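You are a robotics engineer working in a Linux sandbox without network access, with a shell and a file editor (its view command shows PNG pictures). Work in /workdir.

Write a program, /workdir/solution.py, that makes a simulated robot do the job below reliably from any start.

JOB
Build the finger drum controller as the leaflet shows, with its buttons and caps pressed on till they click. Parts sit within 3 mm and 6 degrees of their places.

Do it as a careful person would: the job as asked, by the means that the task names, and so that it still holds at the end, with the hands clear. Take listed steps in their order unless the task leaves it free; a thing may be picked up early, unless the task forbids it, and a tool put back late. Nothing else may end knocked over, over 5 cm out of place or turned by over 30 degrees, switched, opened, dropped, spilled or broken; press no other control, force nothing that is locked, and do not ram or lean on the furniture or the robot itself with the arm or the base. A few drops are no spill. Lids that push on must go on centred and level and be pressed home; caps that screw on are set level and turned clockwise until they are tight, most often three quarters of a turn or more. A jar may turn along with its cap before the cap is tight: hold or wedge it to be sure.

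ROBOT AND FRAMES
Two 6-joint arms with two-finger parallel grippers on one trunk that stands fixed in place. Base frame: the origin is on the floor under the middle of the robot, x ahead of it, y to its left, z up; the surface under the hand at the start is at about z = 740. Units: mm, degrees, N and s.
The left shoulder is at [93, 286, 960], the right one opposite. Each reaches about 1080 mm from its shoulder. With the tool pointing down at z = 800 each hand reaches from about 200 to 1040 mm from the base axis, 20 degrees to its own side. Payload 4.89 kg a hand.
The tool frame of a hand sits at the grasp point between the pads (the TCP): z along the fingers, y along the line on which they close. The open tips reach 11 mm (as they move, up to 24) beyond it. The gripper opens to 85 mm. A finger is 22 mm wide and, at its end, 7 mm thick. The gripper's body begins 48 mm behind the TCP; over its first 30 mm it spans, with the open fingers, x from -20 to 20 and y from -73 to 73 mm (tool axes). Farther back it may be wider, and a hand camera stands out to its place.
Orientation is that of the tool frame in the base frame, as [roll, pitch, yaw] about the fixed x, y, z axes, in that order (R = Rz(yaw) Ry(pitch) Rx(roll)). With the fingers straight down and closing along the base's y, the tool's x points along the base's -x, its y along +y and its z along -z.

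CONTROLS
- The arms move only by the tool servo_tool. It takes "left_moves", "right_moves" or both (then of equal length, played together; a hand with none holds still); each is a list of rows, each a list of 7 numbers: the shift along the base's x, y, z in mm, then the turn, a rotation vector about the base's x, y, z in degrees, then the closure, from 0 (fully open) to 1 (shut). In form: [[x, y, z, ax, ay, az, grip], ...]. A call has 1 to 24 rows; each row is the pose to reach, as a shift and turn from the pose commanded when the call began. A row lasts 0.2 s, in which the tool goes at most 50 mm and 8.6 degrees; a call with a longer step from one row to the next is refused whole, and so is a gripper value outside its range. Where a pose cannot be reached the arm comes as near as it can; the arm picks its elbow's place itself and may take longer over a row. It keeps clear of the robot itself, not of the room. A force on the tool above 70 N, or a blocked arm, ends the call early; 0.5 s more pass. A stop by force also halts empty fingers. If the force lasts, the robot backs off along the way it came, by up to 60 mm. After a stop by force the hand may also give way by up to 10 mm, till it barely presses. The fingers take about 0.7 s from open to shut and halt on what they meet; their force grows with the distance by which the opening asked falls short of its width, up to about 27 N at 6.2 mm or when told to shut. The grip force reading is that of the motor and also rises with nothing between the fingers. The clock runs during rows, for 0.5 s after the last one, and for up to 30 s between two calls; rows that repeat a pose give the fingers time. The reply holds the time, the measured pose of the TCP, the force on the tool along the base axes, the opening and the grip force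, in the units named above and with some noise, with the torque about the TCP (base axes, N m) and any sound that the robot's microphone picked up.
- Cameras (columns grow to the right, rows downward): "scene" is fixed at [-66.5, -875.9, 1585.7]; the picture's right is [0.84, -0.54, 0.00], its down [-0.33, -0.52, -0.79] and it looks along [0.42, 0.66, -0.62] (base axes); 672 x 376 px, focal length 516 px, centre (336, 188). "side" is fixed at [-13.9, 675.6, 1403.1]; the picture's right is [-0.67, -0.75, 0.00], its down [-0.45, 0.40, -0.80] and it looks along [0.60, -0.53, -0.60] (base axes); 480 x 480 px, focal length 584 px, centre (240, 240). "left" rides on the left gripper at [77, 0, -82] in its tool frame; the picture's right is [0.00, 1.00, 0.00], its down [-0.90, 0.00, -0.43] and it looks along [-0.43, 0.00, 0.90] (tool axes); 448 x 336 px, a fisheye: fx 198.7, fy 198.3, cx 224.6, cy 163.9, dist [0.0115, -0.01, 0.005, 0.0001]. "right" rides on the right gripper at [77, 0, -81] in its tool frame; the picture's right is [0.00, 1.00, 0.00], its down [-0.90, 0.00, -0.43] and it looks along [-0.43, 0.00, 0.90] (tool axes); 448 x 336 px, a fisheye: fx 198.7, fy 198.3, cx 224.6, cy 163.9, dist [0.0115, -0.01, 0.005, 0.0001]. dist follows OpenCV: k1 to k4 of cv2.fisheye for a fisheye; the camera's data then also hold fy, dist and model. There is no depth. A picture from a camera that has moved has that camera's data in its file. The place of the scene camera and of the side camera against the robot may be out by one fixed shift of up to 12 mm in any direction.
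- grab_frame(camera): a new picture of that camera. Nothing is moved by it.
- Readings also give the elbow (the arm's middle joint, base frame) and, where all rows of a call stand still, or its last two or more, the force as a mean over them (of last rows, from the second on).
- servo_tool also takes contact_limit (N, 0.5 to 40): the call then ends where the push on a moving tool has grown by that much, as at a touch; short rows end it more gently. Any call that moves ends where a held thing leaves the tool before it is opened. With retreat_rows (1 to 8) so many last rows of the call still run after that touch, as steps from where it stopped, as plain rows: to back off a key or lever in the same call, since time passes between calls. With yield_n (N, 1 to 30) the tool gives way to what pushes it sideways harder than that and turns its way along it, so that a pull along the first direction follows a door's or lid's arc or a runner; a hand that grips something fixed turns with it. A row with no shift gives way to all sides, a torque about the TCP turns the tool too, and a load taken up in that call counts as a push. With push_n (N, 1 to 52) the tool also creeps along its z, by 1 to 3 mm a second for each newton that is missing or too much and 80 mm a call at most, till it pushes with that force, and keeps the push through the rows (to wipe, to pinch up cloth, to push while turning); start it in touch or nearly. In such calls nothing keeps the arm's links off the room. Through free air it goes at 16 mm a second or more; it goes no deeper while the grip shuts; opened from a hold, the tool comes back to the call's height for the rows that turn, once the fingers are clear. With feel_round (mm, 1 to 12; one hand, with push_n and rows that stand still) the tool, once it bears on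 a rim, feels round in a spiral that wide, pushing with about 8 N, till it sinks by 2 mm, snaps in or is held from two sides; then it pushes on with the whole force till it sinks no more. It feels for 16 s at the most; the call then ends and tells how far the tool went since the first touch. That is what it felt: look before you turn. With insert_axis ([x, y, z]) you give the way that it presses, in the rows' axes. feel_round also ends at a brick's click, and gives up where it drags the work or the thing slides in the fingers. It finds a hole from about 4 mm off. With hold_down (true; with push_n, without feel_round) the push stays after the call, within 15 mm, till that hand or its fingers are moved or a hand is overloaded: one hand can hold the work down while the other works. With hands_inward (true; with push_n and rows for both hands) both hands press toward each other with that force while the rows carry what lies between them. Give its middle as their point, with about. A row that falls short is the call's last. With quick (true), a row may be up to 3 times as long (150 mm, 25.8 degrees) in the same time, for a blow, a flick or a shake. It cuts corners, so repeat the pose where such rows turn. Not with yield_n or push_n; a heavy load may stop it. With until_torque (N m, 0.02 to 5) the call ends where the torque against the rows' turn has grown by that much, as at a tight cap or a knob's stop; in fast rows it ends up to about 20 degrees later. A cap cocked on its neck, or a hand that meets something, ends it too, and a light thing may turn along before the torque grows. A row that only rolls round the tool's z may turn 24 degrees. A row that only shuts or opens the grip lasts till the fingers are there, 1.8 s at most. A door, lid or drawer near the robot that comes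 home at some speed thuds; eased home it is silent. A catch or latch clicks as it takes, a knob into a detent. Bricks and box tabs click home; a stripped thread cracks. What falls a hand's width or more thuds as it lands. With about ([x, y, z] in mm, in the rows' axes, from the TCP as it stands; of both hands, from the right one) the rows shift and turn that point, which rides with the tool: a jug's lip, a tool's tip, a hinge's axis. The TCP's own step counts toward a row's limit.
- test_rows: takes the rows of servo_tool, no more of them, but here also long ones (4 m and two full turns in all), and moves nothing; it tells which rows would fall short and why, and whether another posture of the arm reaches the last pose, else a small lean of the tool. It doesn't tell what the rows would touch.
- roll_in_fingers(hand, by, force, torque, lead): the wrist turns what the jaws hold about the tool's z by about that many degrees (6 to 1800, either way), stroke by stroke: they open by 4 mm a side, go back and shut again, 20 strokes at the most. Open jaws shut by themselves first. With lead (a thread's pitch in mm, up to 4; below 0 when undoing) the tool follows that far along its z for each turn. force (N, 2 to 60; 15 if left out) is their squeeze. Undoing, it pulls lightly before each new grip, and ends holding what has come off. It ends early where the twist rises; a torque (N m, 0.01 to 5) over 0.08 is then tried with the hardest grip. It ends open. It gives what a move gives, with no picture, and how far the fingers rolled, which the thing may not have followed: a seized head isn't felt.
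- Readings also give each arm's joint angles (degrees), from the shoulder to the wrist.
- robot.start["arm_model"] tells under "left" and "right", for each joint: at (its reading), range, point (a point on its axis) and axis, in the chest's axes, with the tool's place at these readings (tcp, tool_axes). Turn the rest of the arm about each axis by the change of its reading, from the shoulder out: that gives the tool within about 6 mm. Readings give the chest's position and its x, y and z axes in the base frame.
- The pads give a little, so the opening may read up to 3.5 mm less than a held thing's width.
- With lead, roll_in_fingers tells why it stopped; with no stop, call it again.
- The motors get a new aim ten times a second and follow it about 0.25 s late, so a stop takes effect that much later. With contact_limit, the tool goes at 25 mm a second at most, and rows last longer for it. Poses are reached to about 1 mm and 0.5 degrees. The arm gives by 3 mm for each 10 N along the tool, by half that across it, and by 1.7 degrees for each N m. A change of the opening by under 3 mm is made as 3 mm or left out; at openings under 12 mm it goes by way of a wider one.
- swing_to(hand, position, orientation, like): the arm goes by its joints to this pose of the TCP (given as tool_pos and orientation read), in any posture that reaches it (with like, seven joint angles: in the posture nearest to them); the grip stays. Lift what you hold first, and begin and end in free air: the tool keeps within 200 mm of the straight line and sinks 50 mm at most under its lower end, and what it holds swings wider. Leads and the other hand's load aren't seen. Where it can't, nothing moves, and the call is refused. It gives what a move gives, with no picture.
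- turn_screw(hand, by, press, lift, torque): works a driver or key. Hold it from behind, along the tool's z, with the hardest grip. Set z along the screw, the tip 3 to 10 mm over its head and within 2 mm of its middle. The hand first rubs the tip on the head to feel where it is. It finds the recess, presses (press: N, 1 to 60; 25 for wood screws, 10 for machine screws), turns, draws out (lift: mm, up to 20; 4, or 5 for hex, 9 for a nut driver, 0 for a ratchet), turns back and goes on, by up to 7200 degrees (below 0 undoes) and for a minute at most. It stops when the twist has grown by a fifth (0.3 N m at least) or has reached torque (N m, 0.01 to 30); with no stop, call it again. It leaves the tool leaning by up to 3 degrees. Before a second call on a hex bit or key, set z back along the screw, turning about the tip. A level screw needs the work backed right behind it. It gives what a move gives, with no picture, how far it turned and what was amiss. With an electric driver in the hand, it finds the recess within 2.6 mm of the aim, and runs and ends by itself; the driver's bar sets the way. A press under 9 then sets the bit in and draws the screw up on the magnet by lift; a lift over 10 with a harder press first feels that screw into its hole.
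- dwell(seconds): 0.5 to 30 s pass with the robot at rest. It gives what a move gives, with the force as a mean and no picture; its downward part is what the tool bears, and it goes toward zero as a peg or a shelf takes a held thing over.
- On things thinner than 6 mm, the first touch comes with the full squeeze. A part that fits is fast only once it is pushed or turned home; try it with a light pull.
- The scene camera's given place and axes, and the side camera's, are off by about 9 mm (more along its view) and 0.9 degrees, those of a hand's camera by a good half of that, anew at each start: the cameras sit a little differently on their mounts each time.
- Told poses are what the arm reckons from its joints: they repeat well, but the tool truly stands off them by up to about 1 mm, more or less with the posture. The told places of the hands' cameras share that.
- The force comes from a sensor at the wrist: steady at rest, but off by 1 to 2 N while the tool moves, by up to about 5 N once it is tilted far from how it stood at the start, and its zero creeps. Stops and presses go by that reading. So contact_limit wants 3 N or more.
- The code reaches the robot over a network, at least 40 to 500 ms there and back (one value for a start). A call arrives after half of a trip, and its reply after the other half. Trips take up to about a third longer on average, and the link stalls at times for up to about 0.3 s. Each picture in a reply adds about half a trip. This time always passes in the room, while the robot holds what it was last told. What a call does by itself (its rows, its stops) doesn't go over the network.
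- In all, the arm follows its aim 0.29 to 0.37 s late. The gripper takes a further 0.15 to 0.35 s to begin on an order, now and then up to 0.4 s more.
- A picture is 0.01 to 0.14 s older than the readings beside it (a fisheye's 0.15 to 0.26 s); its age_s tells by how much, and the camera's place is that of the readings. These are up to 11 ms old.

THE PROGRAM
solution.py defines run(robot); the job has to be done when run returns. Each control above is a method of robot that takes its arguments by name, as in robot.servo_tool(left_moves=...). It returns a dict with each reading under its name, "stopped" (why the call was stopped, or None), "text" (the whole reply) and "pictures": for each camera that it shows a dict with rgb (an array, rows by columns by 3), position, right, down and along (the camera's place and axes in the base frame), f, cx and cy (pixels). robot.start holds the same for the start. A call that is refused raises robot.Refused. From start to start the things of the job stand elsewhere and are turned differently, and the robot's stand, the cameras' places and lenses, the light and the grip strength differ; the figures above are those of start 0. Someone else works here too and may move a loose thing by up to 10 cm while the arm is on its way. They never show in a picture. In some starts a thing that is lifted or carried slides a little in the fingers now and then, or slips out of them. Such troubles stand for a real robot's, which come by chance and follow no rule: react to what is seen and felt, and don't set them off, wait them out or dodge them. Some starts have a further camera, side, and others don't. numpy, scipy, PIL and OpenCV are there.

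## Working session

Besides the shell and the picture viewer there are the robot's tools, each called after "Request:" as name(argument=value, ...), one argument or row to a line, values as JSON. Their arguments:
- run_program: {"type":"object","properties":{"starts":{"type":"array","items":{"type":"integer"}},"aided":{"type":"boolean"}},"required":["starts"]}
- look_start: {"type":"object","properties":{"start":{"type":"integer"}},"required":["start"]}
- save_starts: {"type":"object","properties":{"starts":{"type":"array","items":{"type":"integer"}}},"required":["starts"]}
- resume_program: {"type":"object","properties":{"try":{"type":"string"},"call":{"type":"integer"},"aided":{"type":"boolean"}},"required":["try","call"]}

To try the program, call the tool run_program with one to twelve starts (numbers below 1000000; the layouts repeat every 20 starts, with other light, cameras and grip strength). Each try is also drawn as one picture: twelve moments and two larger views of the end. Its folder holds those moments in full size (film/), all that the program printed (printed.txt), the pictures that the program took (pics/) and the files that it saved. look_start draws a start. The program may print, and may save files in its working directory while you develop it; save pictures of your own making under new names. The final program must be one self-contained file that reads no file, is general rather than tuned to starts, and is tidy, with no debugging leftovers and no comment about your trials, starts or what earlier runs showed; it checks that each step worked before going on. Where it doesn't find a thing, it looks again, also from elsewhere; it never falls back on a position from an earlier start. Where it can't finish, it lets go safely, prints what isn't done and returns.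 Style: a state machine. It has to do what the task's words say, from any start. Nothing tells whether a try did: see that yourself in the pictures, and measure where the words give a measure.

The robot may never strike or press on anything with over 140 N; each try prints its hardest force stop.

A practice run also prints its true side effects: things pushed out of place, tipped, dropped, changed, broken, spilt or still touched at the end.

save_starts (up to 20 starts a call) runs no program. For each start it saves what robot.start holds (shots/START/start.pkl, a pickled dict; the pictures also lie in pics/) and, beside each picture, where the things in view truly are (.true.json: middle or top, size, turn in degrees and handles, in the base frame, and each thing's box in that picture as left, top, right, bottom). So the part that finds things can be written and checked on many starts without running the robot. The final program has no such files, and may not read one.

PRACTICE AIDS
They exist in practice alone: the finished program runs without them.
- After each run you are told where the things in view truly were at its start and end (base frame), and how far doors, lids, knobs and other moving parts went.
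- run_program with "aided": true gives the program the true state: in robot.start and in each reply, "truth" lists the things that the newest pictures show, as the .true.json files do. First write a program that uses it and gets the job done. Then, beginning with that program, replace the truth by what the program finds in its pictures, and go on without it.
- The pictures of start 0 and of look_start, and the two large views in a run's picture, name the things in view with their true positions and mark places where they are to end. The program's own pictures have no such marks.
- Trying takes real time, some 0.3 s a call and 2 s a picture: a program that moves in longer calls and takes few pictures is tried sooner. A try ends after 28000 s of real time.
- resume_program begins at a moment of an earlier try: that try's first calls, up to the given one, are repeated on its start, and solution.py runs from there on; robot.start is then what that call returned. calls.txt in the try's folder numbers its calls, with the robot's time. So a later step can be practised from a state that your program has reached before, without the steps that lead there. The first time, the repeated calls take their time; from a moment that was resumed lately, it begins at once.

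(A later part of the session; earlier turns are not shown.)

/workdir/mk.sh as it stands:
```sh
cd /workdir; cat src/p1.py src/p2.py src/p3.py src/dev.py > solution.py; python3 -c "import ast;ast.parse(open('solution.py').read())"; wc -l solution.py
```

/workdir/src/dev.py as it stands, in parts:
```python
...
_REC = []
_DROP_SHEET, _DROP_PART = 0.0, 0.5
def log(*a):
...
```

```bash
cd /workdir; grep -v -E "measure case|== FIND_CASE|found|== INSP|refine" runs/023_start40/log.txt | head -44| cut -c1-150
```

```text
  == FIND_KIT #0 cpu 0
  inspect encoder cap [681.68  71.68 789.46] 92.88 76.69
  == TURN_OVER #10 cpu 4
  == NUDGE #10 cpu 6
  nudge left 179.32 376.42 [705.99  71.39 813.67] -0.68
     #14 [698.5, 71.8, 814.7] [-0.4, 1.0, 1.6] 0.00 TOUCH
  inspect encoder cap [678.12  72.37 791.37] 90.00 90.00
  == TURN_OVER #29 cpu 15
  == NUDGE #29 cpu 16
  nudge right 29.38 -5.34 [655.41  59.58 822.17] 29.38
     #33 [665.0, 65.3, 823.7] [1.1, 1.0, 1.1] 0.00 TOUCH
  inspect encoder cap [677.92  72.07 791.22] 90.00 90.00
  == TURN_OVER #49 cpu 25
  == NUDGE #49 cpu 27
  nudge left -0.62 25.18 [655.32  72.31 822.02] -0.62
  inspect encoder cap [694.16  71.7  791.28] 90.00 88.50
  == TURN_OVER #67 cpu 37
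  turn over left 213.15 -0.00 -0.00 [494.45  75.14 777.59] 45.00
  take 17 31 13.15 [-0.01  0.15  0.  ] 0.65
     #72 [694.9, 74.1, 812.9] [-1.2, -0.4, 2.4] 30.70 TOUCH
  !!!! Fault('the fingers met something over the encoder cap')
  == RECOVER #72 cpu 38
  inspect encoder cap [694.09  71.81 791.28] 90.00 88.50
  == TURN_OVER #83 cpu 42
  turn over left 213.15 -0.00 -0.00 [494.45  75.14 777.59] 45.00
  take 17 31 13.15 [-0.05  0.27  0.  ] 0.68
  hold [-1.74  0.38 19.73] 17.20
     #93 [494.5, 75.4, 779.0] [-0.8, 0.1, 2.0] 17.20 TOUCH
  inspect encoder cap [495.45  77.04 758.46] 90.00 -136.50
  == TURN_OVER #104 cpu 47
  turn over left 47.31 28.00 -62.00 [398.82  92.13 762.84] -15.00
  take 19 33 26.64 [ 0.32 -1.12  0.  ] 0.50
  hold [-4.17 -0.12 23.36] 18.50
     #114 [399.1, 91.7, 763.4] [1.1, 1.9, 1.4] 18.50 TOUCH
  inspect encoder cap [380.63  96.75 748.46] 0.00 -3.00
  == TAKE_PART #125 cpu 51
  take 19 33 10.42 [0.02 0.02 0.  ] 0.63
  hold [ 0.2   0.24 18.24] 18.80
  == INSERT #131 cpu 53
  align panel [ 1.37 -0.95 -0.22] -0.04 0.98 part [-0.9   0.09  0.  ] 0.30
     #136 [690.3, 2.4, 818.5] [-0.7, 0.4, 1.0] 18.80 TOUCH
  lowered 8.77 -1.00 10.80
     #137 [690.0, 2.7, 809.1] [-0.7, 0.1, 2.9] 18.80 the left tool went since the first touch: [-0.2, 0.3, -1.0] heard: snap stopped in row 8 (left ha
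  felt -0.63 [ 0.03 -0.27 -0.63]
```

```bash
cd /workdir; sed -i 's/_DROP_SHEET, _DROP_PART = 0.0, 0.5/_DROP_SHEET, _DROP_PART = 0.15, 0.22/' src/dev.py; sh mk.sh; rm -rf w/capterms; cp -r src src_023; cat > w/verdict.py <<'E'
"""reads the truth at the end of aided runs (last pictures) or from a saved reply; prints faults per run"""
import sys,glob,os,re
for d in sorted(glob.glob(f'/workdir/runs/{sys.argv[1]}*')):
    print(os.path.basename(d), '|', ' ; '.join(l.strip()[:70] for l in open(d+'/printed.txt')))
E
```

```text
1851 solution.py
```

Request:
run_program(
  starts=[43,44,45,48,51,52,55,57,89,78,79,70],
  aided=true,
)

```text
start 43: the program ran to its end; ended at 2044 s after 762 calls; force stops 0; side effects: none; picture: runs/024_start43/film.png
truly, at the start (base frame, mm): controller case middle [638.0, 125.0, 766.0], turned -90.0 degrees; green circuit board middle [643.0, -137.0, 766.0], turned -90.0 degrees; cream top panel middle [638.0, 390.0, 765.0], turned -90.0 degrees; red arcade button middle [366.0, 240.0, 753.0], turned 41.0 degrees; yellow arcade button middle [380.0, 449.0, 753.0], turned -145.0 degrees; blue arcade button middle [300.0, 274.0, 753.0], turned -173.0 degrees; blue arcade button middle [367.0, 305.0, 753.0], turned 159.0 degrees; red arcade button middle [490.0, 343.0, 762.0], turned 38.0 degrees; yellow arcade button middle [391.0, 171.0, 753.0], turned -11.0 degrees; silver encoder cap middle [484.0, 68.0, 757.0], turned 134.0 degrees; silver encoder cap middle [511.0, -11.0, 757.0], turned 114.0 degrees; silver encoder cap middle [382.0, -84.0, 748.0], turned 175.0 degrees; silver encoder cap middle [498.0, -192.0, 757.0], turned -76.0 degrees; orange fader cap middle [385.0, -241.0, 747.0], turned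 127.0 degrees; grey project board middle [593.0, 125.0, 748.0], turned -90.0 degrees; controller leaflet middle [868.0, 37.0, 873.0], turned -92.0 degrees
truly, at the end (base frame, mm): controller case middle [638.0, 125.0, 766.0], turned -90.0 degrees; green circuit board middle [638.0, 125.0, 776.0], turned -90.0 degrees; cream top panel middle [638.0, 125.0, 786.0], turned -90.0 degrees; red arcade button middle [587.0, 149.0, 789.0], turned 82.0 degrees; yellow arcade button middle [380.0, 449.0, 753.0], turned -145.0 degrees; blue arcade button middle [588.0, 197.0, 780.0], turned 72.0 degrees; blue arcade button middle [636.0, 101.0, 780.0], turned 172.0 degrees; red arcade button middle [636.0, 197.0, 780.0], turned 29.0 degrees; yellow arcade button middle [636.0, 149.0, 780.0], turned -2.0 degrees; silver encoder cap middle [484.0, 68.0, 757.0], turned 134.0 degrees; silver encoder cap middle [511.0, -11.0, 757.0], turned 114.0 degrees; silver encoder cap middle [382.0, -84.0, 748.0], turned 175.0 degrees; silver encoder cap middle [498.0, -192.0, 757.0], turned -76.0 degrees; orange fader cap middle [385.0, -241.0, 747.0], turned 127.0 degrees; cooler power button middle [589.0, -613.0, 760.0], slid to -0.0 (shut 0.0, open 1.0); cooler speed button middle [618.0, -582.0, 760.0], slid to -0.0 (shut 0.0, open 1.0)
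truly, parts that move: cooler power button slides from 0 (shut) to 1 (open) mm: -0 at the start, -0 to -0 on the way, -0 at the end; cooler speed button slides from 0 (shut) to 1 (open) mm: -0 at the start, -0 to -0 on the way, -0 at the end; cooler swing button slides from 0 (shut) to 1 (open) mm: -0 at the start, -0 to -0 on the way, -0 at the end; cooler cool button slides from 0 (shut) to 1 (open) mm: -0 at the start, -0 to -0 on the way, -0 at the end
INSERT: the left arm's move ended early: injected drop
INSPECT: the red button is no longer where it was
INSPECT: the red button is no longer where it was
INSPECT: the red button is no longer where it was
INSPECT: the red button is no longer where it was
INSPECT: the red button is no longer where it was
INSPECT: the red button is no longer where it was
INSPECT: the red button is no longer where it was
INSPECT: the red button is no longer where it was
INSPECT: the red button is no longer where it was
Not done: red button, yellow button, encoder cap, encoder cap, encoder cap, encoder cap, fader cap

start 44: the program ran to its end; ended at 921 s after 439 calls; force stops 0; side effects: none; picture: runs/024_start44/film.png
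truly, at the start (base frame, mm): controller case middle [644.0, 48.0, 766.0], turned -90.0 degrees; green circuit board middle [649.0, -214.0, 766.0], turned -90.0 degrees; cream top panel middle [644.0, 313.0, 765.0], turned -90.0 degrees; red arcade button middle [396.0, 113.0, 753.0], turned -110.0 degrees; yellow arcade button middle [491.0, 424.0, 762.0], turned 146.0 degrees; blue arcade button middle [484.0, 325.0, 762.0], turned -35.0 degrees; blue arcade button middle [501.0, 37.0, 762.0], turned -124.0 degrees; red arcade button middle [414.0, 203.0, 753.0], turned 115.0 degrees; yellow arcade button middle [349.0, 242.0, 753.0], turned -115.0 degrees; silver encoder cap middle [360.0, -6.0, 748.0], turned -116.0 degrees; silver encoder cap middle [534.0, -40.0, 757.0], turned -145.0 degrees; silver encoder cap middle [389.0, -244.0, 748.0], turned -77.0 degrees; silver encoder cap middle [470.0, -194.0, 757.0], turned -99.0 degrees; orange fader cap middle [383.0, -332.0, 747.0], turned -127.0 degrees; teal band t-shirt middle [628.0, 619.0, 776.0], its own corners (two of the hem, then the upper outer ends) [[623.0, 698.0, 745.0], [631.0, 626.0, 745.0], [529.0, 569.0, 745.0], [704.0, 673.0, 745.0]], the middle of its top edge [604.0, 535.0, 749.0], 21% lying open; shirt basket middle [618.0, 622.0, 785.0], turned 180.0 degrees
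truly, at the end (base frame, mm): controller case middle [644.0, 48.0, 766.0], turned -90.0 degrees; green circuit board middle [644.0, 48.0, 776.0], turned -90.0 degrees; cream top panel middle [645.0, 48.0, 786.0], turned -90.0 degrees; red arcade button middle [595.0, 72.0, 780.0], turned -98.0 degrees; yellow arcade button middle [595.0, 24.0, 780.0], turned 168.0 degrees; blue arcade button middle [595.0, 120.0, 780.0], turned -29.0 degrees; blue arcade button middle [643.0, 24.0, 780.0], turned -100.0 degrees; red arcade button middle [643.0, 120.0, 780.0], turned 130.0 degrees; yellow arcade button middle [643.0, 72.0, 780.0], turned -98.0 degrees; silver encoder cap middle [697.0, 72.0, 791.0], turned -81.0 degrees; silver encoder cap middle [697.0, 120.0, 791.0], turned -139.0 degrees; silver encoder cap middle [696.0, -24.0, 791.0], turned -90.0 degrees; silver encoder cap middle [697.0, 24.0, 792.0], turned -109.0 degrees; orange fader cap middle [614.0, -24.0, 789.0], turned -90.0 degrees; teal band t-shirt middle [628.0, 619.0, 776.0], its own corners (two of the hem, then the upper outer ends) [[623.0, 698.0, 745.0], [631.0, 626.0, 745.0], [529.0, 569.0, 745.0], [704.0, 673.0, 745.0]], the middle of its top edge [604.0, 535.0, 749.0], 21% lying open; shirt basket middle [618.0, 622.0, 785.0], turned 180.0 degrees
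truly, parts that move: cooler speed button slides from 0 (shut) to 1 (open) mm: -0 at the start, -0 to -0 on the way, -0 at the end; cooler power button slides from 0 (shut) to 1 (open) mm: -0 at the start, -0 to -0 on the way, -0 at the end; cooler swing button slides from 0 (shut) to 1 (open) mm: -0 at the start, -0 to -0 on the way, -0 at the end; cooler cool button slides from 0 (shut) to 1 (open) mm: -0 at the start, -0 to -0 on the way, -0 at the end
INSERT: the left arm's move ended early: injected drop
INSERT: the left arm's move ended early: injected drop
INSERT: the left arm's move ended early: injected drop
The controller is built.

start 45: the program ran to its end; ended at 1190 s after 491 calls; force stops 0; side effects: none; picture: runs/024_start45/film.png
truly, at the start (base frame, mm): controller case middle [738.0, 25.0, 766.0], turned -90.0 degrees; green circuit board middle [743.0, -237.0, 766.0], turned -90.0 degrees; cream top panel middle [738.0, 290.0, 765.0], turned -90.0 degrees; red arcade button middle [426.0, 144.0, 753.0], turned 33.0 degrees; yellow arcade button middle [394.0, 368.0, 753.0], turned 146.0 degrees; blue arcade button middle [543.0, 308.0, 762.0], turned -161.0 degrees; blue arcade button middle [542.0, 151.0, 762.0], turned 0.0 degrees; red arcade button middle [598.0, 183.0, 762.0], turned 168.0 degrees; yellow arcade button middle [578.0, 102.0, 762.0], turned -2.0 degrees; silver encoder cap middle [588.0, -26.0, 757.0], turned 38.0 degrees; silver encoder cap middle [485.0, -144.0, 748.0], turned 143.0 degrees; silver encoder cap middle [561.0, -168.0, 757.0], turned -23.0 degrees; silver encoder cap middle [477.0, -235.0, 748.0], turned 11.0 degrees; orange fader cap middle [580.0, -349.0, 756.0], turned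 28.0 degrees; teal band t-shirt middle [728.0, 619.0, 776.0], its own corners (two of the hem, then the upper outer ends) [[723.0, 698.0, 745.0], [731.0, 626.0, 745.0], [629.0, 569.0, 745.0], [804.0, 673.0, 745.0]], the middle of its top edge [704.0, 534.0, 749.0], 21% lying open; shirt basket middle [718.0, 622.0, 785.0], turned 180.0 degrees
truly, at the end (base frame, mm): controller case middle [738.0, 25.0, 766.0], turned -90.0 degrees; green circuit board middle [738.0, 25.0, 776.0], turned -90.0 degrees; cream top panel middle [738.0, 24.0, 786.0], turned -90.0 degrees; red arcade button middle [688.0, 48.0, 780.0], turned 55.0 degrees; yellow arcade button middle [688.0, 0.0, 780.0], turned 143.0 degrees; blue arcade button middle [688.0, 96.0, 780.0], turned -169.0 degrees; blue arcade button middle [736.0, 0.0, 780.0], turned 56.0 degrees; red arcade button middle [736.0, 96.0, 780.0], turned 178.0 degrees; yellow arcade button middle [736.0, 48.0, 780.0], turned 17.0 degrees; silver encoder cap middle [790.0, 97.0, 791.0], turned 42.0 degrees; silver encoder cap middle [790.0, 1.0, 791.0], turned 137.0 degrees; silver encoder cap middle [790.0, 49.0, 791.0], turned 7.0 degrees; silver encoder cap middle [790.0, -47.0, 791.0], turned -3.0 degrees; orange fader cap middle [708.0, -47.0, 789.0], turned 90.0 degrees; shirt basket middle [718.0, 622.0, 785.0], turned 180.0 degrees; teal band t-shirt middle [728.0, 619.0, 776.0], its own corners (two of the hem, then the upper outer ends) [[723.0, 698.0, 745.0], [731.0, 626.0, 745.0], [629.0, 569.0, 745.0], [804.0, 673.0, 745.0]], the middle of its top edge [704.0, 534.0, 749.0], 21% lying open
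truly, parts that move: cooler swing button slides from 0 (shut) to 1 (open) mm: -0 at the start, -0 to -0 on the way, -0 at the end; seventh cooler louvre turns from 0 (shut) to 35 (open) degrees: 0 at the start, 0 to 0 on the way, 0 at the end; cooler speed button slides from 0 (shut) to 1 (open) mm: -0 at the start, -0 to -0 on the way, -0 at the end; sixth cooler louvre turns from 0 (shut) to 35 (open) degrees: 0 at the start, 0 to 0 on the way, 0 at the end; cooler cool button slides from 0 (shut) to 1 (open) mm: -0 at the start, -0 to -0 on the way, -0 at the end
SEAT_SHEET: the left arm's move ended early: injected drop
INSERT: the left arm's move ended early: injected drop
INSERT: the left arm's move ended early: injected drop
INSERT: the right arm's move ended early: injected drop
The controller is built.

start 48: the program ran to its end; ended at 1068 s after 447 calls; force stops 0; side effects: none; picture: runs/024_start48/film.png
truly, at the start (base frame, mm): controller case middle [655.0, 175.0, 766.0], turned -90.0 degrees; green circuit board middle [661.0, -87.0, 766.0], turned -90.0 degrees; cream top panel middle [654.0, 440.0, 765.0], turned -90.0 degrees; red arcade button middle [542.0, 285.0, 762.0], turned 72.0 degrees; yellow arcade button middle [481.0, 561.0, 762.0], turned 28.0 degrees; blue arcade button middle [437.0, 393.0, 754.0], turned -93.0 degrees; blue arcade button middle [402.0, 341.0, 753.0], turned 88.0 degrees; red arcade button middle [365.0, 244.0, 753.0], turned 96.0 degrees; yellow arcade button middle [526.0, 162.0, 762.0], turned 139.0 degrees; silver encoder cap middle [377.0, 160.0, 748.0], turned 86.0 degrees; silver encoder cap middle [505.0, -6.0, 757.0], turned 140.0 degrees; silver encoder cap middle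 [380.0, -47.0, 748.0], turned 146.0 degrees; silver encoder cap middle [506.0, -89.0, 757.0], turned -90.0 degrees; orange fader cap middle [485.0, -167.0, 756.0], turned -54.0 degrees; teal band t-shirt middle [628.0, 769.0, 776.0], its own corners (two of the hem, then the upper outer ends) [[623.0, 848.0, 745.0], [631.0, 776.0, 745.0], [529.0, 719.0, 745.0], [705.0, 823.0, 745.0]], the middle of its top edge [605.0, 685.0, 749.0], 21% lying open; shirt basket middle [618.0, 772.0, 785.0], turned 180.0 degrees
truly, at the end (base frame, mm): controller case middle [656.0, 175.0, 766.0], turned -90.0 degrees; green circuit board middle [656.0, 175.0, 776.0], turned -90.0 degrees; cream top panel middle [655.0, 176.0, 786.0], turned -90.0 degrees; red arcade button middle [653.0, 248.0, 780.0], turned 87.0 degrees; yellow arcade button middle [605.0, 151.0, 780.0], turned 7.0 degrees; blue arcade button middle [605.0, 247.0, 780.0], turned -76.0 degrees; blue arcade button middle [653.0, 152.0, 780.0], turned 76.0 degrees; red arcade button middle [605.0, 199.0, 780.0], turned 109.0 degrees; yellow arcade button middle [653.0, 200.0, 780.0], turned 153.0 degrees; silver encoder cap middle [708.0, 199.0, 791.0], turned 130.0 degrees; silver encoder cap middle [708.0, 247.0, 791.0], turned 156.0 degrees; silver encoder cap middle [708.0, 103.0, 791.0], turned 169.0 degrees; silver encoder cap middle [708.0, 151.0, 791.0], turned -65.0 degrees; orange fader cap middle [626.0, 104.0, 789.0], turned -90.0 degrees; cooler power button middle [589.0, -563.0, 760.0], slid to -0.0 (shut 0.0, open 1.0); cooler speed button middle [618.0, -532.0, 760.0], slid to -0.0 (shut 0.0, open 1.0)
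truly, parts that move: cooler power button slides from 0 (shut) to 1 (open) mm: -0 at the start, -0 to -0 on the way, -0 at the end; cooler speed button slides from 0 (shut) to 1 (open) mm: -0 at the start, -0 to -0 on the way, -0 at the end; cooler swing button slides from 0 (shut) to 1 (open) mm: -0 at the start, -0 to -0 on the way, -0 at the end; cooler cool button slides from 0 (shut) to 1 (open) mm: -0 at the start, -0 to -0 on the way, -0 at the end; seventh cooler louvre turns from 0 (shut) to 35 (open) degrees: 0 at the start, 0 to 0 on the way, 0 at the end
INSERT: the left arm's move ended early: injected drop
INSERT: the left arm's move ended early: injected drop
The controller is built.

start 51: the program ran to its end; ended at 1144 s after 510 calls; force stops 0; side effects: none; picture: runs/024_start51/film.png
truly, at the start (base frame, mm): controller case middle [645.0, 16.0, 766.0], turned -89.0 degrees; green circuit board middle [653.0, -246.0, 766.0], turned -89.0 degrees; cream top panel middle [641.0, 281.0, 765.0], turned -89.0 degrees; red arcade button middle [526.0, 8.0, 762.0], turned 115.0 degrees; yellow arcade button middle [446.0, 356.0, 762.0], turned 106.0 degrees; blue arcade button middle [363.0, 84.0, 754.0], turned 80.0 degrees; blue arcade button middle [529.0, 118.0, 762.0], turned 9.0 degrees; red arcade button middle [310.0, 157.0, 753.0], turned -124.0 degrees; yellow arcade button middle [405.0, 200.0, 753.0], turned 113.0 degrees; silver encoder cap middle [485.0, -52.0, 757.0], turned -89.0 degrees; silver encoder cap middle [469.0, -131.0, 757.0], turned 72.0 degrees; silver encoder cap middle [513.0, -230.0, 757.0], turned 85.0 degrees; silver encoder cap middle [462.0, -244.0, 757.0], turned 139.0 degrees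; orange fader cap middle [466.0, -319.0, 756.0], turned -93.0 degrees; grey project board middle [600.0, 15.0, 748.0], turned -89.0 degrees; cooler swing button middle [677.0, -619.0, 760.0], slid to -0.0 (shut 0.0, open 1.0)
truly, at the end (base frame, mm): controller case middle [645.0, 16.0, 766.0], turned -89.0 degrees; green circuit board middle [645.0, 16.0, 776.0], turned -90.0 degrees; cream top panel middle [645.0, 16.0, 786.0], turned -89.0 degrees; red arcade button middle [642.0, 88.0, 780.0], turned 121.0 degrees; yellow arcade button middle [595.0, -9.0, 780.0], turned 101.0 degrees; blue arcade button middle [643.0, -8.0, 780.0], turned -82.0 degrees; blue arcade button middle [594.0, 87.0, 780.0], turned 40.0 degrees; red arcade button middle [595.0, 39.0, 780.0], turned -90.0 degrees; yellow arcade button middle [643.0, 40.0, 780.0], turned 122.0 degrees; silver encoder cap middle [696.0, 88.0, 791.0], turned -59.0 degrees; silver encoder cap middle [697.0, 40.0, 792.0], turned 54.0 degrees; silver encoder cap middle [697.0, -8.0, 791.0], turned 90.0 degrees; silver encoder cap middle [697.0, -56.0, 791.0], turned 124.0 degrees; orange fader cap middle [615.0, -57.0, 789.0], turned -89.0 degrees; teal band t-shirt middle [628.0, 619.0, 776.0], its own corners (two of the hem, then the upper outer ends) [[623.0, 698.0, 745.0], [631.0, 626.0, 745.0], [529.0, 569.0, 745.0], [704.0, 673.0, 745.0]], the middle of its top edge [604.0, 535.0, 749.0], 21% lying open; shirt basket middle [618.0, 622.0, 785.0], turned 180.0 degrees
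truly, parts that move: cooler swing button slides from 0 (shut) to 1 (open) mm: -0 at the start, -0 to -0 on the way, -0 at the end; cooler speed button slides from 0 (shut) to 1 (open) mm: -0 at the start, -0 to -0 on the way, -0 at the end; cooler power button slides from 0 (shut) to 1 (open) mm: -0 at the start, -0 to -0 on the way, -0 at the end
SEAT_SHEET: the right arm's move ended early: injected drop
SEAT_SHEET: the left arm's move ended early: injected drop
INSERT: the left arm's move ended early: injected drop
INSERT: the right arm's move ended early: injected drop
The controller is built.

start 52: the program ran to its end; ended at 2171 s after 886 calls; force stops 0; side effects: none; picture: runs/024_start52/film.png
truly, at the start (base frame, mm): controller case middle [688.0, 25.0, 766.0], turned -90.0 degrees; green circuit board middle [693.0, -237.0, 766.0], turned -90.0 degrees; cream top panel middle [688.0, 290.0, 765.0], turned -90.0 degrees; red arcade button middle [414.0, 291.0, 753.0], turned 111.0 degrees; yellow arcade button middle [408.0, 395.0, 753.0], turned -93.0 degrees; blue arcade button middle [577.0, 140.0, 762.0], turned 13.0 degrees; blue arcade button middle [470.0, 73.0, 753.0], turned -92.0 degrees; red arcade button middle [495.0, 322.0, 762.0], turned -161.0 degrees; yellow arcade button middle [572.0, 54.0, 762.0], turned -65.0 degrees; silver encoder cap middle [489.0, 3.0, 757.0], turned -55.0 degrees; silver encoder cap middle [575.0, 4.0, 757.0], turned 119.0 degrees; silver encoder cap middle [439.0, -233.0, 748.0], turned 101.0 degrees; silver encoder cap middle [420.0, -187.0, 748.0], turned -120.0 degrees; orange fader cap middle [458.0, -318.0, 747.0], turned -19.0 degrees; grey project board middle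 [643.0, 25.0, 748.0], turned -90.0 degrees; controller leaflet middle [926.0, 12.0, 873.0], turned -89.0 degrees
truly, at the end (base frame, mm): controller case middle [689.0, 25.0, 766.0], turned -90.0 degrees; green circuit board middle [689.0, 25.0, 776.0], turned -90.0 degrees; cream top panel middle [689.0, 24.0, 786.0], turned -90.0 degrees; red arcade button middle [639.0, 48.0, 780.0], turned 122.0 degrees; yellow arcade button middle [639.0, 0.0, 780.0], turned -99.0 degrees; blue arcade button middle [687.0, 0.0, 780.0], turned 21.0 degrees; blue arcade button middle [639.0, 96.0, 780.0], turned -72.0 degrees; red arcade button middle [687.0, 96.0, 780.0], turned -175.0 degrees; yellow arcade button middle [687.0, 48.0, 780.0], turned -47.0 degrees; silver encoder cap middle [741.0, -47.0, 791.0], turned -68.0 degrees; silver encoder cap middle [741.0, 97.0, 791.0], turned 116.0 degrees; silver encoder cap middle [741.0, 1.0, 791.0], turned -24.0 degrees; silver encoder cap middle [741.0, 49.0, 791.0], turned -132.0 degrees; orange fader cap middle [659.0, -47.0, 789.0], turned 90.0 degrees; teal band t-shirt middle [678.0, 619.0, 776.0], its own corners (two of the hem, then the upper outer ends) [[673.0, 698.0, 745.0], [681.0, 626.0, 745.0], [579.0, 569.0, 745.0], [754.0, 673.0, 745.0]], the middle of its top edge [654.0, 535.0, 749.0], 21% lying open; shirt basket middle [668.0, 622.0, 785.0], turned 180.0 degrees
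truly, parts that move: cooler power button slides from 0 (shut) to 1 (open) mm: -0 at the start, -0 to -0 on the way, -0 at the end; cooler speed button slides from 0 (shut) to 1 (open) mm: -0 at the start, -0 to -0 on the way, -0 at the end; cooler swing button slides from 0 (shut) to 1 (open) mm: -0 at the start, -0 to -0 on the way, -0 at the end; cooler cool button slides from 0 (shut) to 1 (open) mm: -0 at the start, -0 to -0 on the way, -0 at the end; seventh cooler louvre turns from 0 (shut) to 35 (open) degrees: 0 at the start, 0 to 0 on the way, 0 at the end
INSERT: the left arm's move ended early: injected drop
INSERT: the left arm's move ended early: injected drop
INSERT: the right arm's move ended early: injected drop
INSPECT: the encoder cap is no longer where it was
TURN_OVER: the right arm's move ended early: stopped in row 19 (right hand): the held thing left the tool; the commanded pose is now the measured one
INSPECT: the encoder cap is no longer where it was
INSPECT: the encoder cap is no longer where it was
INSPECT: the encoder cap is no longer where it was
INSPECT: the encoder cap is no longer where it was
INSPECT: the encoder cap is no longer where it was
The controller is built.

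start 55: the program ran to its end; ended at 1252 s after 477 calls; force stops 0; side effects: none; picture: runs/024_start55/film.png
truly, at the start (base frame, mm): controller case middle [700.0, -21.0, 766.0], turned -91.0 degrees; green circuit board middle [702.0, -283.0, 766.0], turned -91.0 degrees; cream top panel middle [703.0, 244.0, 765.0], turned -91.0 degrees; red arcade button middle [584.0, 84.0, 762.0], turned 180.0 degrees; yellow arcade button middle [433.0, 343.0, 753.0], turned 167.0 degrees; blue arcade button middle [553.0, 206.0, 762.0], turned -91.0 degrees; blue arcade button middle [489.0, 180.0, 754.0], turned -86.0 degrees; red arcade button middle [507.0, 225.0, 762.0], turned 15.0 degrees; yellow arcade button middle [487.0, 88.0, 754.0], turned 78.0 degrees; silver encoder cap middle [447.0, 2.0, 748.0], turned 13.0 degrees; silver encoder cap middle [417.0, -197.0, 748.0], turned -138.0 degrees; silver encoder cap middle [436.0, -260.0, 748.0], turned -172.0 degrees; silver encoder cap middle [510.0, -262.0, 757.0], turned 74.0 degrees; orange fader cap middle [438.0, -341.0, 747.0], turned 174.0 degrees; grey project board middle [655.0, -20.0, 748.0], turned -91.0 degrees
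truly, at the end (base frame, mm): controller case middle [700.0, -21.0, 766.0], turned -91.0 degrees; green circuit board middle [701.0, -20.0, 776.0], turned -91.0 degrees; cream top panel middle [701.0, -21.0, 786.0], turned -91.0 degrees; red arcade button middle [700.0, 51.0, 780.0], turned -174.0 degrees; yellow arcade button middle [699.0, 3.0, 780.0], turned -168.0 degrees; blue arcade button middle [698.0, -45.0, 780.0], turned -80.0 degrees; blue arcade button middle [652.0, 52.0, 780.0], turned -61.0 degrees; red arcade button middle [651.0, 4.0, 780.0], turned 32.0 degrees; yellow arcade button middle [650.0, -44.0, 780.0], turned 76.0 degrees; silver encoder cap middle [753.0, 51.0, 791.0], turned 39.0 degrees; silver encoder cap middle [752.0, -45.0, 791.0], turned -159.0 degrees; silver encoder cap middle [752.0, -93.0, 791.0], turned 145.0 degrees; silver encoder cap middle [753.0, 3.0, 791.0], turned 61.0 degrees; orange fader cap middle [670.0, -92.0, 789.0], turned 89.0 degrees; teal band t-shirt middle [678.0, 569.0, 776.0], its own corners (two of the hem, then the upper outer ends) [[673.0, 648.0, 745.0], [681.0, 576.0, 745.0], [579.0, 519.0, 745.0], [754.0, 623.0, 745.0]], the middle of its top edge [654.0, 485.0, 749.0], 21% lying open; shirt basket middle [668.0, 572.0, 785.0], turned 180.0 degrees
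truly, parts that move: cooler speed button slides from 0 (shut) to 1 (open) mm: -0 at the start, -0 to -0 on the way, -0 at the end; cooler power button slides from 0 (shut) to 1 (open) mm: -0 at the start, -0 to -0 on the way, -0 at the end; cooler swing button slides from 0 (shut) to 1 (open) mm: -0 at the start, -0 to -0 on the way, -0 at the end; cooler cool button slides from 0 (shut) to 1 (open) mm: -0 at the start, -0 to -0 on the way, -0 at the end
SEAT_SHEET: the left arm's move ended early: injected drop
INSERT: the left arm's move ended early: injected drop
INSERT: the right arm's move ended early: injected drop
The controller is built.

start 57: the program ran to its end; ended at 1218 s after 548 calls; force stops 0; side effects: none; picture: runs/024_start57/film.png
truly, at the start (base frame, mm): controller case middle [688.0, 125.0, 766.0], turned -90.0 degrees; green circuit board middle [693.0, -137.0, 766.0], turned -90.0 degrees; cream top panel middle [688.0, 390.0, 765.0], turned -90.0 degrees; red arcade button middle [389.0, 190.0, 753.0], turned 104.0 degrees; yellow arcade button middle [518.0, 560.0, 753.0], turned -14.0 degrees; blue arcade button middle [490.0, 333.0, 762.0], turned -36.0 degrees; blue arcade button middle [497.0, 283.0, 762.0], turned 172.0 degrees; red arcade button middle [495.0, 413.0, 762.0], turned -27.0 degrees; yellow arcade button middle [530.0, 218.0, 762.0], turned -159.0 degrees; silver encoder cap middle [498.0, -1.0, 757.0], turned 103.0 degrees; silver encoder cap middle [591.0, -35.0, 757.0], turned 153.0 degrees; silver encoder cap middle [408.0, -71.0, 748.0], turned 150.0 degrees; silver encoder cap middle [536.0, -70.0, 757.0], turned -90.0 degrees; orange fader cap middle [452.0, -156.0, 747.0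], turned -170.0 degrees; cooler swing button middle [727.0, -519.0, 760.0], slid to -0.0 (shut 0.0, open 1.0); cooler cool button middle [698.0, -550.0, 760.0], slid to -0.0 (shut 0.0, open 1.0)
truly, at the end (base frame, mm): controller case middle [688.0, 125.0, 766.0], turned -90.0 degrees; green circuit board middle [688.0, 124.0, 776.0], turned -90.0 degrees; cream top panel middle [688.0, 125.0, 786.0], turned -90.0 degrees; red arcade button middle [638.0, 149.0, 780.0], turned 111.0 degrees; yellow arcade button middle [638.0, 101.0, 780.0], turned -134.0 degrees; blue arcade button middle [638.0, 197.0, 780.0], turned -18.0 degrees; blue arcade button middle [686.0, 101.0, 780.0], turned -172.0 degrees; red arcade button middle [686.0, 197.0, 780.0], turned -28.0 degrees; yellow arcade button middle [686.0, 149.0, 780.0], turned -141.0 degrees; silver encoder cap middle [740.0, 52.0, 791.0], turned 163.0 degrees; silver encoder cap middle [740.0, 196.0, 791.0], turned 167.0 degrees; silver encoder cap middle [740.0, 100.0, 791.0], turned 174.0 degrees; silver encoder cap middle [740.0, 148.0, 791.0], turned -63.0 degrees; orange fader cap middle [658.0, 52.0, 789.0], turned 90.0 degrees; cooler power button middle [639.0, -613.0, 760.0], slid to -0.0 (shut 0.0, open 1.0); cooler speed button middle [668.0, -582.0, 760.0], slid to -0.0 (shut 0.0, open 1.0)
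truly, parts that move: cooler swing button slides from 0 (shut) to 1 (open) mm: -0 at the start, -0 to -0 on the way, -0 at the end; cooler cool button slides from 0 (shut) to 1 (open) mm: -0 at the start, -0 to -0 on the way, -0 at the end; cooler power button slides from 0 (shut) to 1 (open) mm: -0 at the start, -0 to -0 on the way, -0 at the end; cooler speed button slides from 0 (shut) to 1 (open) mm: -0 at the start, -0 to -0 on the way, -0 at the end
INSERT: the left arm's move ended early: injected drop
INSERT: the left arm's move ended early: injected drop
INSPECT: the encoder cap is no longer where it was
INSPECT: the encoder cap is no longer where it was
INSERT: the left arm's move ended early: injected drop
The controller is built.

start 89: the program ran to its end; ended at 1496 s after 637 calls; force stops 0; side effects: none; picture: runs/024_start89/film.png
truly, at the start (base frame, mm): controller case middle [698.0, 168.0, 766.0], turned -90.0 degrees; green circuit board middle [704.0, -94.0, 766.0], turned -90.0 degrees; cream top panel middle [697.0, 433.0, 765.0], turned -90.0 degrees; red arcade button middle [409.0, 249.0, 753.0], turned -110.0 degrees; yellow arcade button middle [415.0, 514.0, 753.0], turned -101.0 degrees; blue arcade button middle [504.0, 461.0, 762.0], turned -24.0 degrees; blue arcade button middle [473.0, 261.0, 753.0], turned -52.0 degrees; red arcade button middle [552.0, 339.0, 762.0], turned 170.0 degrees; yellow arcade button middle [425.0, 414.0, 753.0], turned -163.0 degrees; silver encoder cap middle [534.0, 120.0, 757.0], turned 74.0 degrees; silver encoder cap middle [467.0, 18.0, 748.0], turned 11.0 degrees; silver encoder cap middle [544.0, -95.0, 757.0], turned -10.0 degrees; silver encoder cap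 middle [550.0, -239.0, 749.0], turned -1.0 degrees; orange fader cap middle [506.0, -204.0, 756.0], turned 65.0 degrees; grey project board middle [653.0, 168.0, 748.0], turned -90.0 degrees
truly, at the end (base frame, mm): controller case middle [698.0, 168.0, 766.0], turned -90.0 degrees; green circuit board middle [698.0, 168.0, 776.0], turned -90.0 degrees; cream top panel middle [698.0, 168.0, 786.0], turned -90.0 degrees; red arcade button middle [696.0, 240.0, 780.0], turned -109.0 degrees; yellow arcade button middle [648.0, 144.0, 780.0], turned -97.0 degrees; blue arcade button middle [648.0, 240.0, 780.0], turned 125.0 degrees; blue arcade button middle [696.0, 144.0, 780.0], turned -14.0 degrees; red arcade button middle [648.0, 192.0, 780.0], turned -171.0 degrees; yellow arcade button middle [696.0, 192.0, 780.0], turned -159.0 degrees; silver encoder cap middle [750.0, 240.0, 792.0], turned 88.0 degrees; silver encoder cap middle [750.0, 192.0, 792.0], turned 22.0 degrees; silver encoder cap middle [750.0, 144.0, 792.0], turned 18.0 degrees; silver encoder cap middle [750.0, 96.0, 791.0], turned -17.0 degrees; orange fader cap middle [668.0, 96.0, 790.0], turned 90.0 degrees; cooler power button middle [639.0, -563.0, 760.0], slid to -0.0 (shut 0.0, open 1.0); cooler speed button middle [668.0, -532.0, 760.0], slid to -0.0 (shut 0.0, open 1.0)
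truly, parts that move: cooler power button slides from 0 (shut) to 1 (open) mm: -0 at the start, -0 to -0 on the way, -0 at the end; cooler speed button slides from 0 (shut) to 1 (open) mm: -0 at the start, -0 to -0 on the way, -0 at the end; cooler swing button slides from 0 (shut) to 1 (open) mm: -0 at the start, -0 to -0 on the way, -0 at the end; cooler cool button slides from 0 (shut) to 1 (open) mm: -0 at the start, -0 to -0 on the way, -0 at the end; seventh cooler louvre turns from 0 (shut) to 35 (open) degrees: 0 at the start, 0 to 0 on the way, 0 at the end
SEAT_SHEET: the right arm's move ended early: injected drop
TAKE_PART: the fingers closed to 0.0 mm, not on the red button
INSERT: the left arm's move ended early: injected drop
INSERT: the left arm's move ended early: injected drop
INSERT: the left arm's move ended early: injected drop
INSERT: the left arm's move ended early: injected drop
INSERT: the right arm's move ended early: injected drop
The controller is built.

start 78: the program ran to its end; ended at 1334 s after 551 calls; force stops 0; side effects: none; picture: runs/024_start78/film.png
truly, at the start (base frame, mm): controller case middle [800.0, 23.0, 766.0], turned -90.0 degrees; green circuit board middle [803.0, -239.0, 766.0], turned -90.0 degrees; cream top panel middle [802.0, 288.0, 765.0], turned -90.0 degrees; red arcade button middle [643.0, 237.0, 762.0], turned -104.0 degrees; yellow arcade button middle [504.0, 363.0, 753.0], turned -122.0 degrees; blue arcade button middle [488.0, 240.0, 753.0], turned 178.0 degrees; blue arcade button middle [564.0, 174.0, 753.0], turned -80.0 degrees; red arcade button middle [636.0, 189.0, 762.0], turned -87.0 degrees; yellow arcade button middle [512.0, 99.0, 753.0], turned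 -113.0 degrees; silver encoder cap middle [526.0, -21.0, 748.0], turned 90.0 degrees; silver encoder cap middle [695.0, -27.0, 757.0], turned -82.0 degrees; silver encoder cap middle [679.0, -386.0, 749.0], turned 14.0 degrees; silver encoder cap middle [521.0, -179.0, 748.0], turned -64.0 degrees; orange fader cap middle [590.0, -256.0, 752.0], turned 127.0 degrees; grey project board middle [755.0, 23.0, 748.0], turned -90.0 degrees; cooler swing button middle [827.0, -619.0, 760.0], slid to -0.0 (shut 0.0, open 1.0)
truly, at the end (base frame, mm): controller case middle [800.0, 22.0, 766.0], turned -91.0 degrees; green circuit board middle [801.0, 22.0, 776.0], turned -91.0 degrees; cream top panel middle [801.0, 22.0, 786.0], turned -91.0 degrees; red arcade button middle [751.0, 47.0, 780.0], turned -90.0 degrees; yellow arcade button middle [750.0, -1.0, 780.0], turned -124.0 degrees; blue arcade button middle [751.0, 95.0, 780.0], turned -163.0 degrees; blue arcade button middle [798.0, -2.0, 780.0], turned -72.0 degrees; red arcade button middle [799.0, 94.0, 780.0], turned -39.0 degrees; yellow arcade button middle [799.0, 46.0, 780.0], turned -102.0 degrees; silver encoder cap middle [853.0, 46.0, 791.0], turned 99.0 degrees; silver encoder cap middle [853.0, 94.0, 791.0], turned -68.0 degrees; silver encoder cap middle [852.0, -50.0, 791.0], turned -77.0 degrees; silver encoder cap middle [853.0, -3.0, 792.0], turned -71.0 degrees; orange fader cap middle [770.0, -50.0, 789.0], turned 90.0 degrees
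truly, parts that move: cooler swing button slides from 0 (shut) to 1 (open) mm: -0 at the start, -0 to -0 on the way, -0 at the end; seventh cooler louvre turns from 0 (shut) to 35 (open) degrees: 0 at the start, 0 to 0 on the way, 0 at the end; cooler speed button slides from 0 (shut) to 1 (open) mm: -0 at the start, -0 to -0 on the way, -0 at the end; cooler power button slides from 0 (shut) to 1 (open) mm: -0 at the start, -0 to -0 on the way, -0 at the end; cooler cool button slides from 0 (shut) to 1 (open) mm: -0 at the start, -0 to -0 on the way, -0 at the end; sixth cooler louvre turns from 0 (shut) to 35 (open) degrees: 0 at the start, 0 to 0 on the way, 0 at the end
SEAT_SHEET: the right arm's move ended early: injected drop
SEAT_SHEET: the left arm's move ended early: stopped in row 6 (left hand): the held thing left the tool; the commanded pose is now the measured one
INSPECT: the red button is no longer where it was
INSERT: the right arm's move ended early: injected drop
The controller is built.

start 79: the program ran to its end; ended at 1115 s after 458 calls; force stops 0; side effects: none; picture: runs/024_start79/film.png
truly, at the start (base frame, mm): controller case middle [738.0, 75.0, 766.0], turned -90.0 degrees; green circuit board middle [743.0, -187.0, 766.0], turned -90.0 degrees; cream top panel middle [738.0, 340.0, 765.0], turned -90.0 degrees; red arcade button middle [457.0, 180.0, 753.0], turned 27.0 degrees; yellow arcade button middle [580.0, 435.0, 762.0], turned 56.0 degrees; blue arcade button middle [542.0, 381.0, 762.0], turned 95.0 degrees; blue arcade button middle [602.0, 231.0, 762.0], turned -169.0 degrees; red arcade button middle [540.0, 243.0, 762.0], turned 107.0 degrees; yellow arcade button middle [458.0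, 247.0, 753.0], turned -88.0 degrees; silver encoder cap middle [572.0, 10.0, 757.0], turned -55.0 degrees; silver encoder cap middle [619.0, 38.0, 757.0], turned 75.0 degrees; silver encoder cap middle [514.0, -175.0, 749.0], turned 79.0 degrees; silver encoder cap middle [475.0, -167.0, 748.0], turned -119.0 degrees; orange fader cap middle [588.0, -305.0, 756.0], turned -14.0 degrees; grey project board middle [693.0, 75.0, 748.0], turned -90.0 degrees
truly, at the end (base frame, mm): controller case middle [738.0, 75.0, 766.0], turned -90.0 degrees; green circuit board middle [738.0, 75.0, 776.0], turned -90.0 degrees; cream top panel middle [738.0, 75.0, 786.0], turned -90.0 degrees; red arcade button middle [688.0, 98.0, 780.0], turned 33.0 degrees; yellow arcade button middle [688.0, 50.0, 780.0], turned 53.0 degrees; blue arcade button middle [688.0, 146.0, 780.0], turned 92.0 degrees; blue arcade button middle [736.0, 51.0, 780.0], turned -154.0 degrees; red arcade button middle [736.0, 147.0, 780.0], turned 113.0 degrees; yellow arcade button middle [736.0, 99.0, 780.0], turned -71.0 degrees; silver encoder cap middle [790.0, 99.0, 792.0], turned -40.0 degrees; silver encoder cap middle [790.0, 147.0, 791.0], turned 91.0 degrees; silver encoder cap middle [790.0, 3.0, 791.0], turned 37.0 degrees; silver encoder cap middle [790.0, 51.0, 791.0], turned -133.0 degrees; orange fader cap middle [708.0, 3.0, 789.0], turned -90.0 degrees; cooler speed button middle [718.0, -632.0, 760.0], slid to -0.0 (shut 0.0, open 1.0); teal band t-shirt middle [728.0, 669.0, 776.0], its own corners (two of the hem, then the upper outer ends) [[723.0, 748.0, 745.0], [731.0, 676.0, 745.0], [629.0, 619.0, 745.0], [804.0, 723.0, 745.0]], the middle of its top edge [705.0, 584.0, 749.0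], 21% lying open
truly, parts that move: cooler power button slides from 0 (shut) to 1 (open) mm: -0 at the start, -0 to -0 on the way, -0 at the end; cooler speed button slides from 0 (shut) to 1 (open) mm: -0 at the start, -0 to -0 on the way, -0 at the end; cooler swing button slides from 0 (shut) to 1 (open) mm: -0 at the start, -0 to -0 on the way, -0 at the end; cooler cool button slides from 0 (shut) to 1 (open) mm: -0 at the start, -0 to -0 on the way, -0 at the end; seventh cooler louvre turns from 0 (shut) to 35 (open) degrees: 0 at the start, 0 to 0 on the way, 0 at the end
INSERT: the left arm's move ended early: injected drop
INSPECT: the encoder cap is no longer where it was
The controller is built.

start 70: the program ran to its end; ended at 2138 s after 863 calls; force stops 0; side effects: none; picture: runs/024_start70/film.png
truly, at the start (base frame, mm): controller case middle [638.0, 75.0, 766.0], turned -90.0 degrees; green circuit board middle [643.0, -187.0, 766.0], turned -90.0 degrees; cream top panel middle [638.0, 340.0, 765.0], turned -90.0 degrees; red arcade button middle [385.0, 141.0, 753.0], turned -125.0 degrees; yellow arcade button middle [496.0, 512.0, 753.0], turned -16.0 degrees; blue arcade button middle [352.0, 204.0, 753.0], turned -80.0 degrees; blue arcade button middle [481.0, 248.0, 762.0], turned -140.0 degrees; red arcade button middle [375.0, 379.0, 753.0], turned 1.0 degrees; yellow arcade button middle [413.0, 299.0, 754.0], turned 105.0 degrees; silver encoder cap middle [399.0, 78.0, 748.0], turned 160.0 degrees; silver encoder cap middle [413.0, -87.0, 748.0], turned -113.0 degrees; silver encoder cap middle [380.0, -193.0, 748.0], turned -129.0 degrees; silver encoder cap middle [458.0, -158.0, 757.0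], turned -27.0 degrees; orange fader cap middle [393.0, -253.0, 747.0], turned -81.0 degrees; grey project board middle [593.0, 75.0, 748.0], turned -90.0 degrees; controller leaflet middle [866.0, 100.0, 873.0], turned -89.0 degrees
truly, at the end (base frame, mm): controller case middle [638.0, 75.0, 766.0], turned -90.0 degrees; green circuit board middle [638.0, 75.0, 776.0], turned -90.0 degrees; cream top panel middle [638.0, 75.0, 786.0], turned -90.0 degrees; red arcade button middle [588.0, 99.0, 780.0], turned -104.0 degrees; yellow arcade button middle [588.0, 51.0, 780.0], turned -104.0 degrees; blue arcade button middle [588.0, 147.0, 780.0], turned -67.0 degrees; blue arcade button middle [636.0, 51.0, 780.0], turned -134.0 degrees; red arcade button middle [636.0, 147.0, 780.0], turned -2.0 degrees; yellow arcade button middle [636.0, 99.0, 780.0], turned 133.0 degrees; silver encoder cap middle [690.0, 147.0, 791.0], turned -168.0 degrees; silver encoder cap middle [690.0, 99.0, 791.0], turned -91.0 degrees; silver encoder cap middle [624.0, -40.0, 791.0], turned -142.0 degrees; silver encoder cap middle [690.0, 51.0, 791.0], turned -43.0 degrees; orange fader cap middle [393.0, -253.0, 747.0], turned -81.0 degrees; cooler speed button middle [618.0, -632.0, 760.0], slid to -0.0 (shut 0.0, open 1.0); cooler cool button middle [648.0, -600.0, 760.0], slid to -0.0 (shut 0.0, open 1.0)
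truly, parts that move: cooler power button slides from 0 (shut) to 1 (open) mm: -0 at the start, -0 to -0 on the way, -0 at the end; cooler speed button slides from 0 (shut) to 1 (open) mm: -0 at the start, -0 to -0 on the way, -0 at the end; cooler cool button slides from 0 (shut) to 1 (open) mm: -0 at the start, -0 to -0 on the way, -0 at the end; cooler swing button slides from 0 (shut) to 1 (open) mm: -0 at the start, -0 to -0 on the way, -0 at the end
INSERT: the left arm's move ended early: injected drop
INSERT: the right arm's move ended early: injected drop
INSPECT: the encoder cap is no longer where it was
INSPECT: the encoder cap is no longer where it was
INSPECT: the encoder cap is no longer where it was
INSPECT: the encoder cap is no longer where it was
INSPECT: the encoder cap is no longer where it was
INSPECT: the encoder cap is no longer where it was
INSPECT: the encoder cap is no longer where it was
INSPECT: the encoder cap is no longer where it was
INSPECT: the encoder cap is no longer where it was
Not done: encoder cap, fader cap
```

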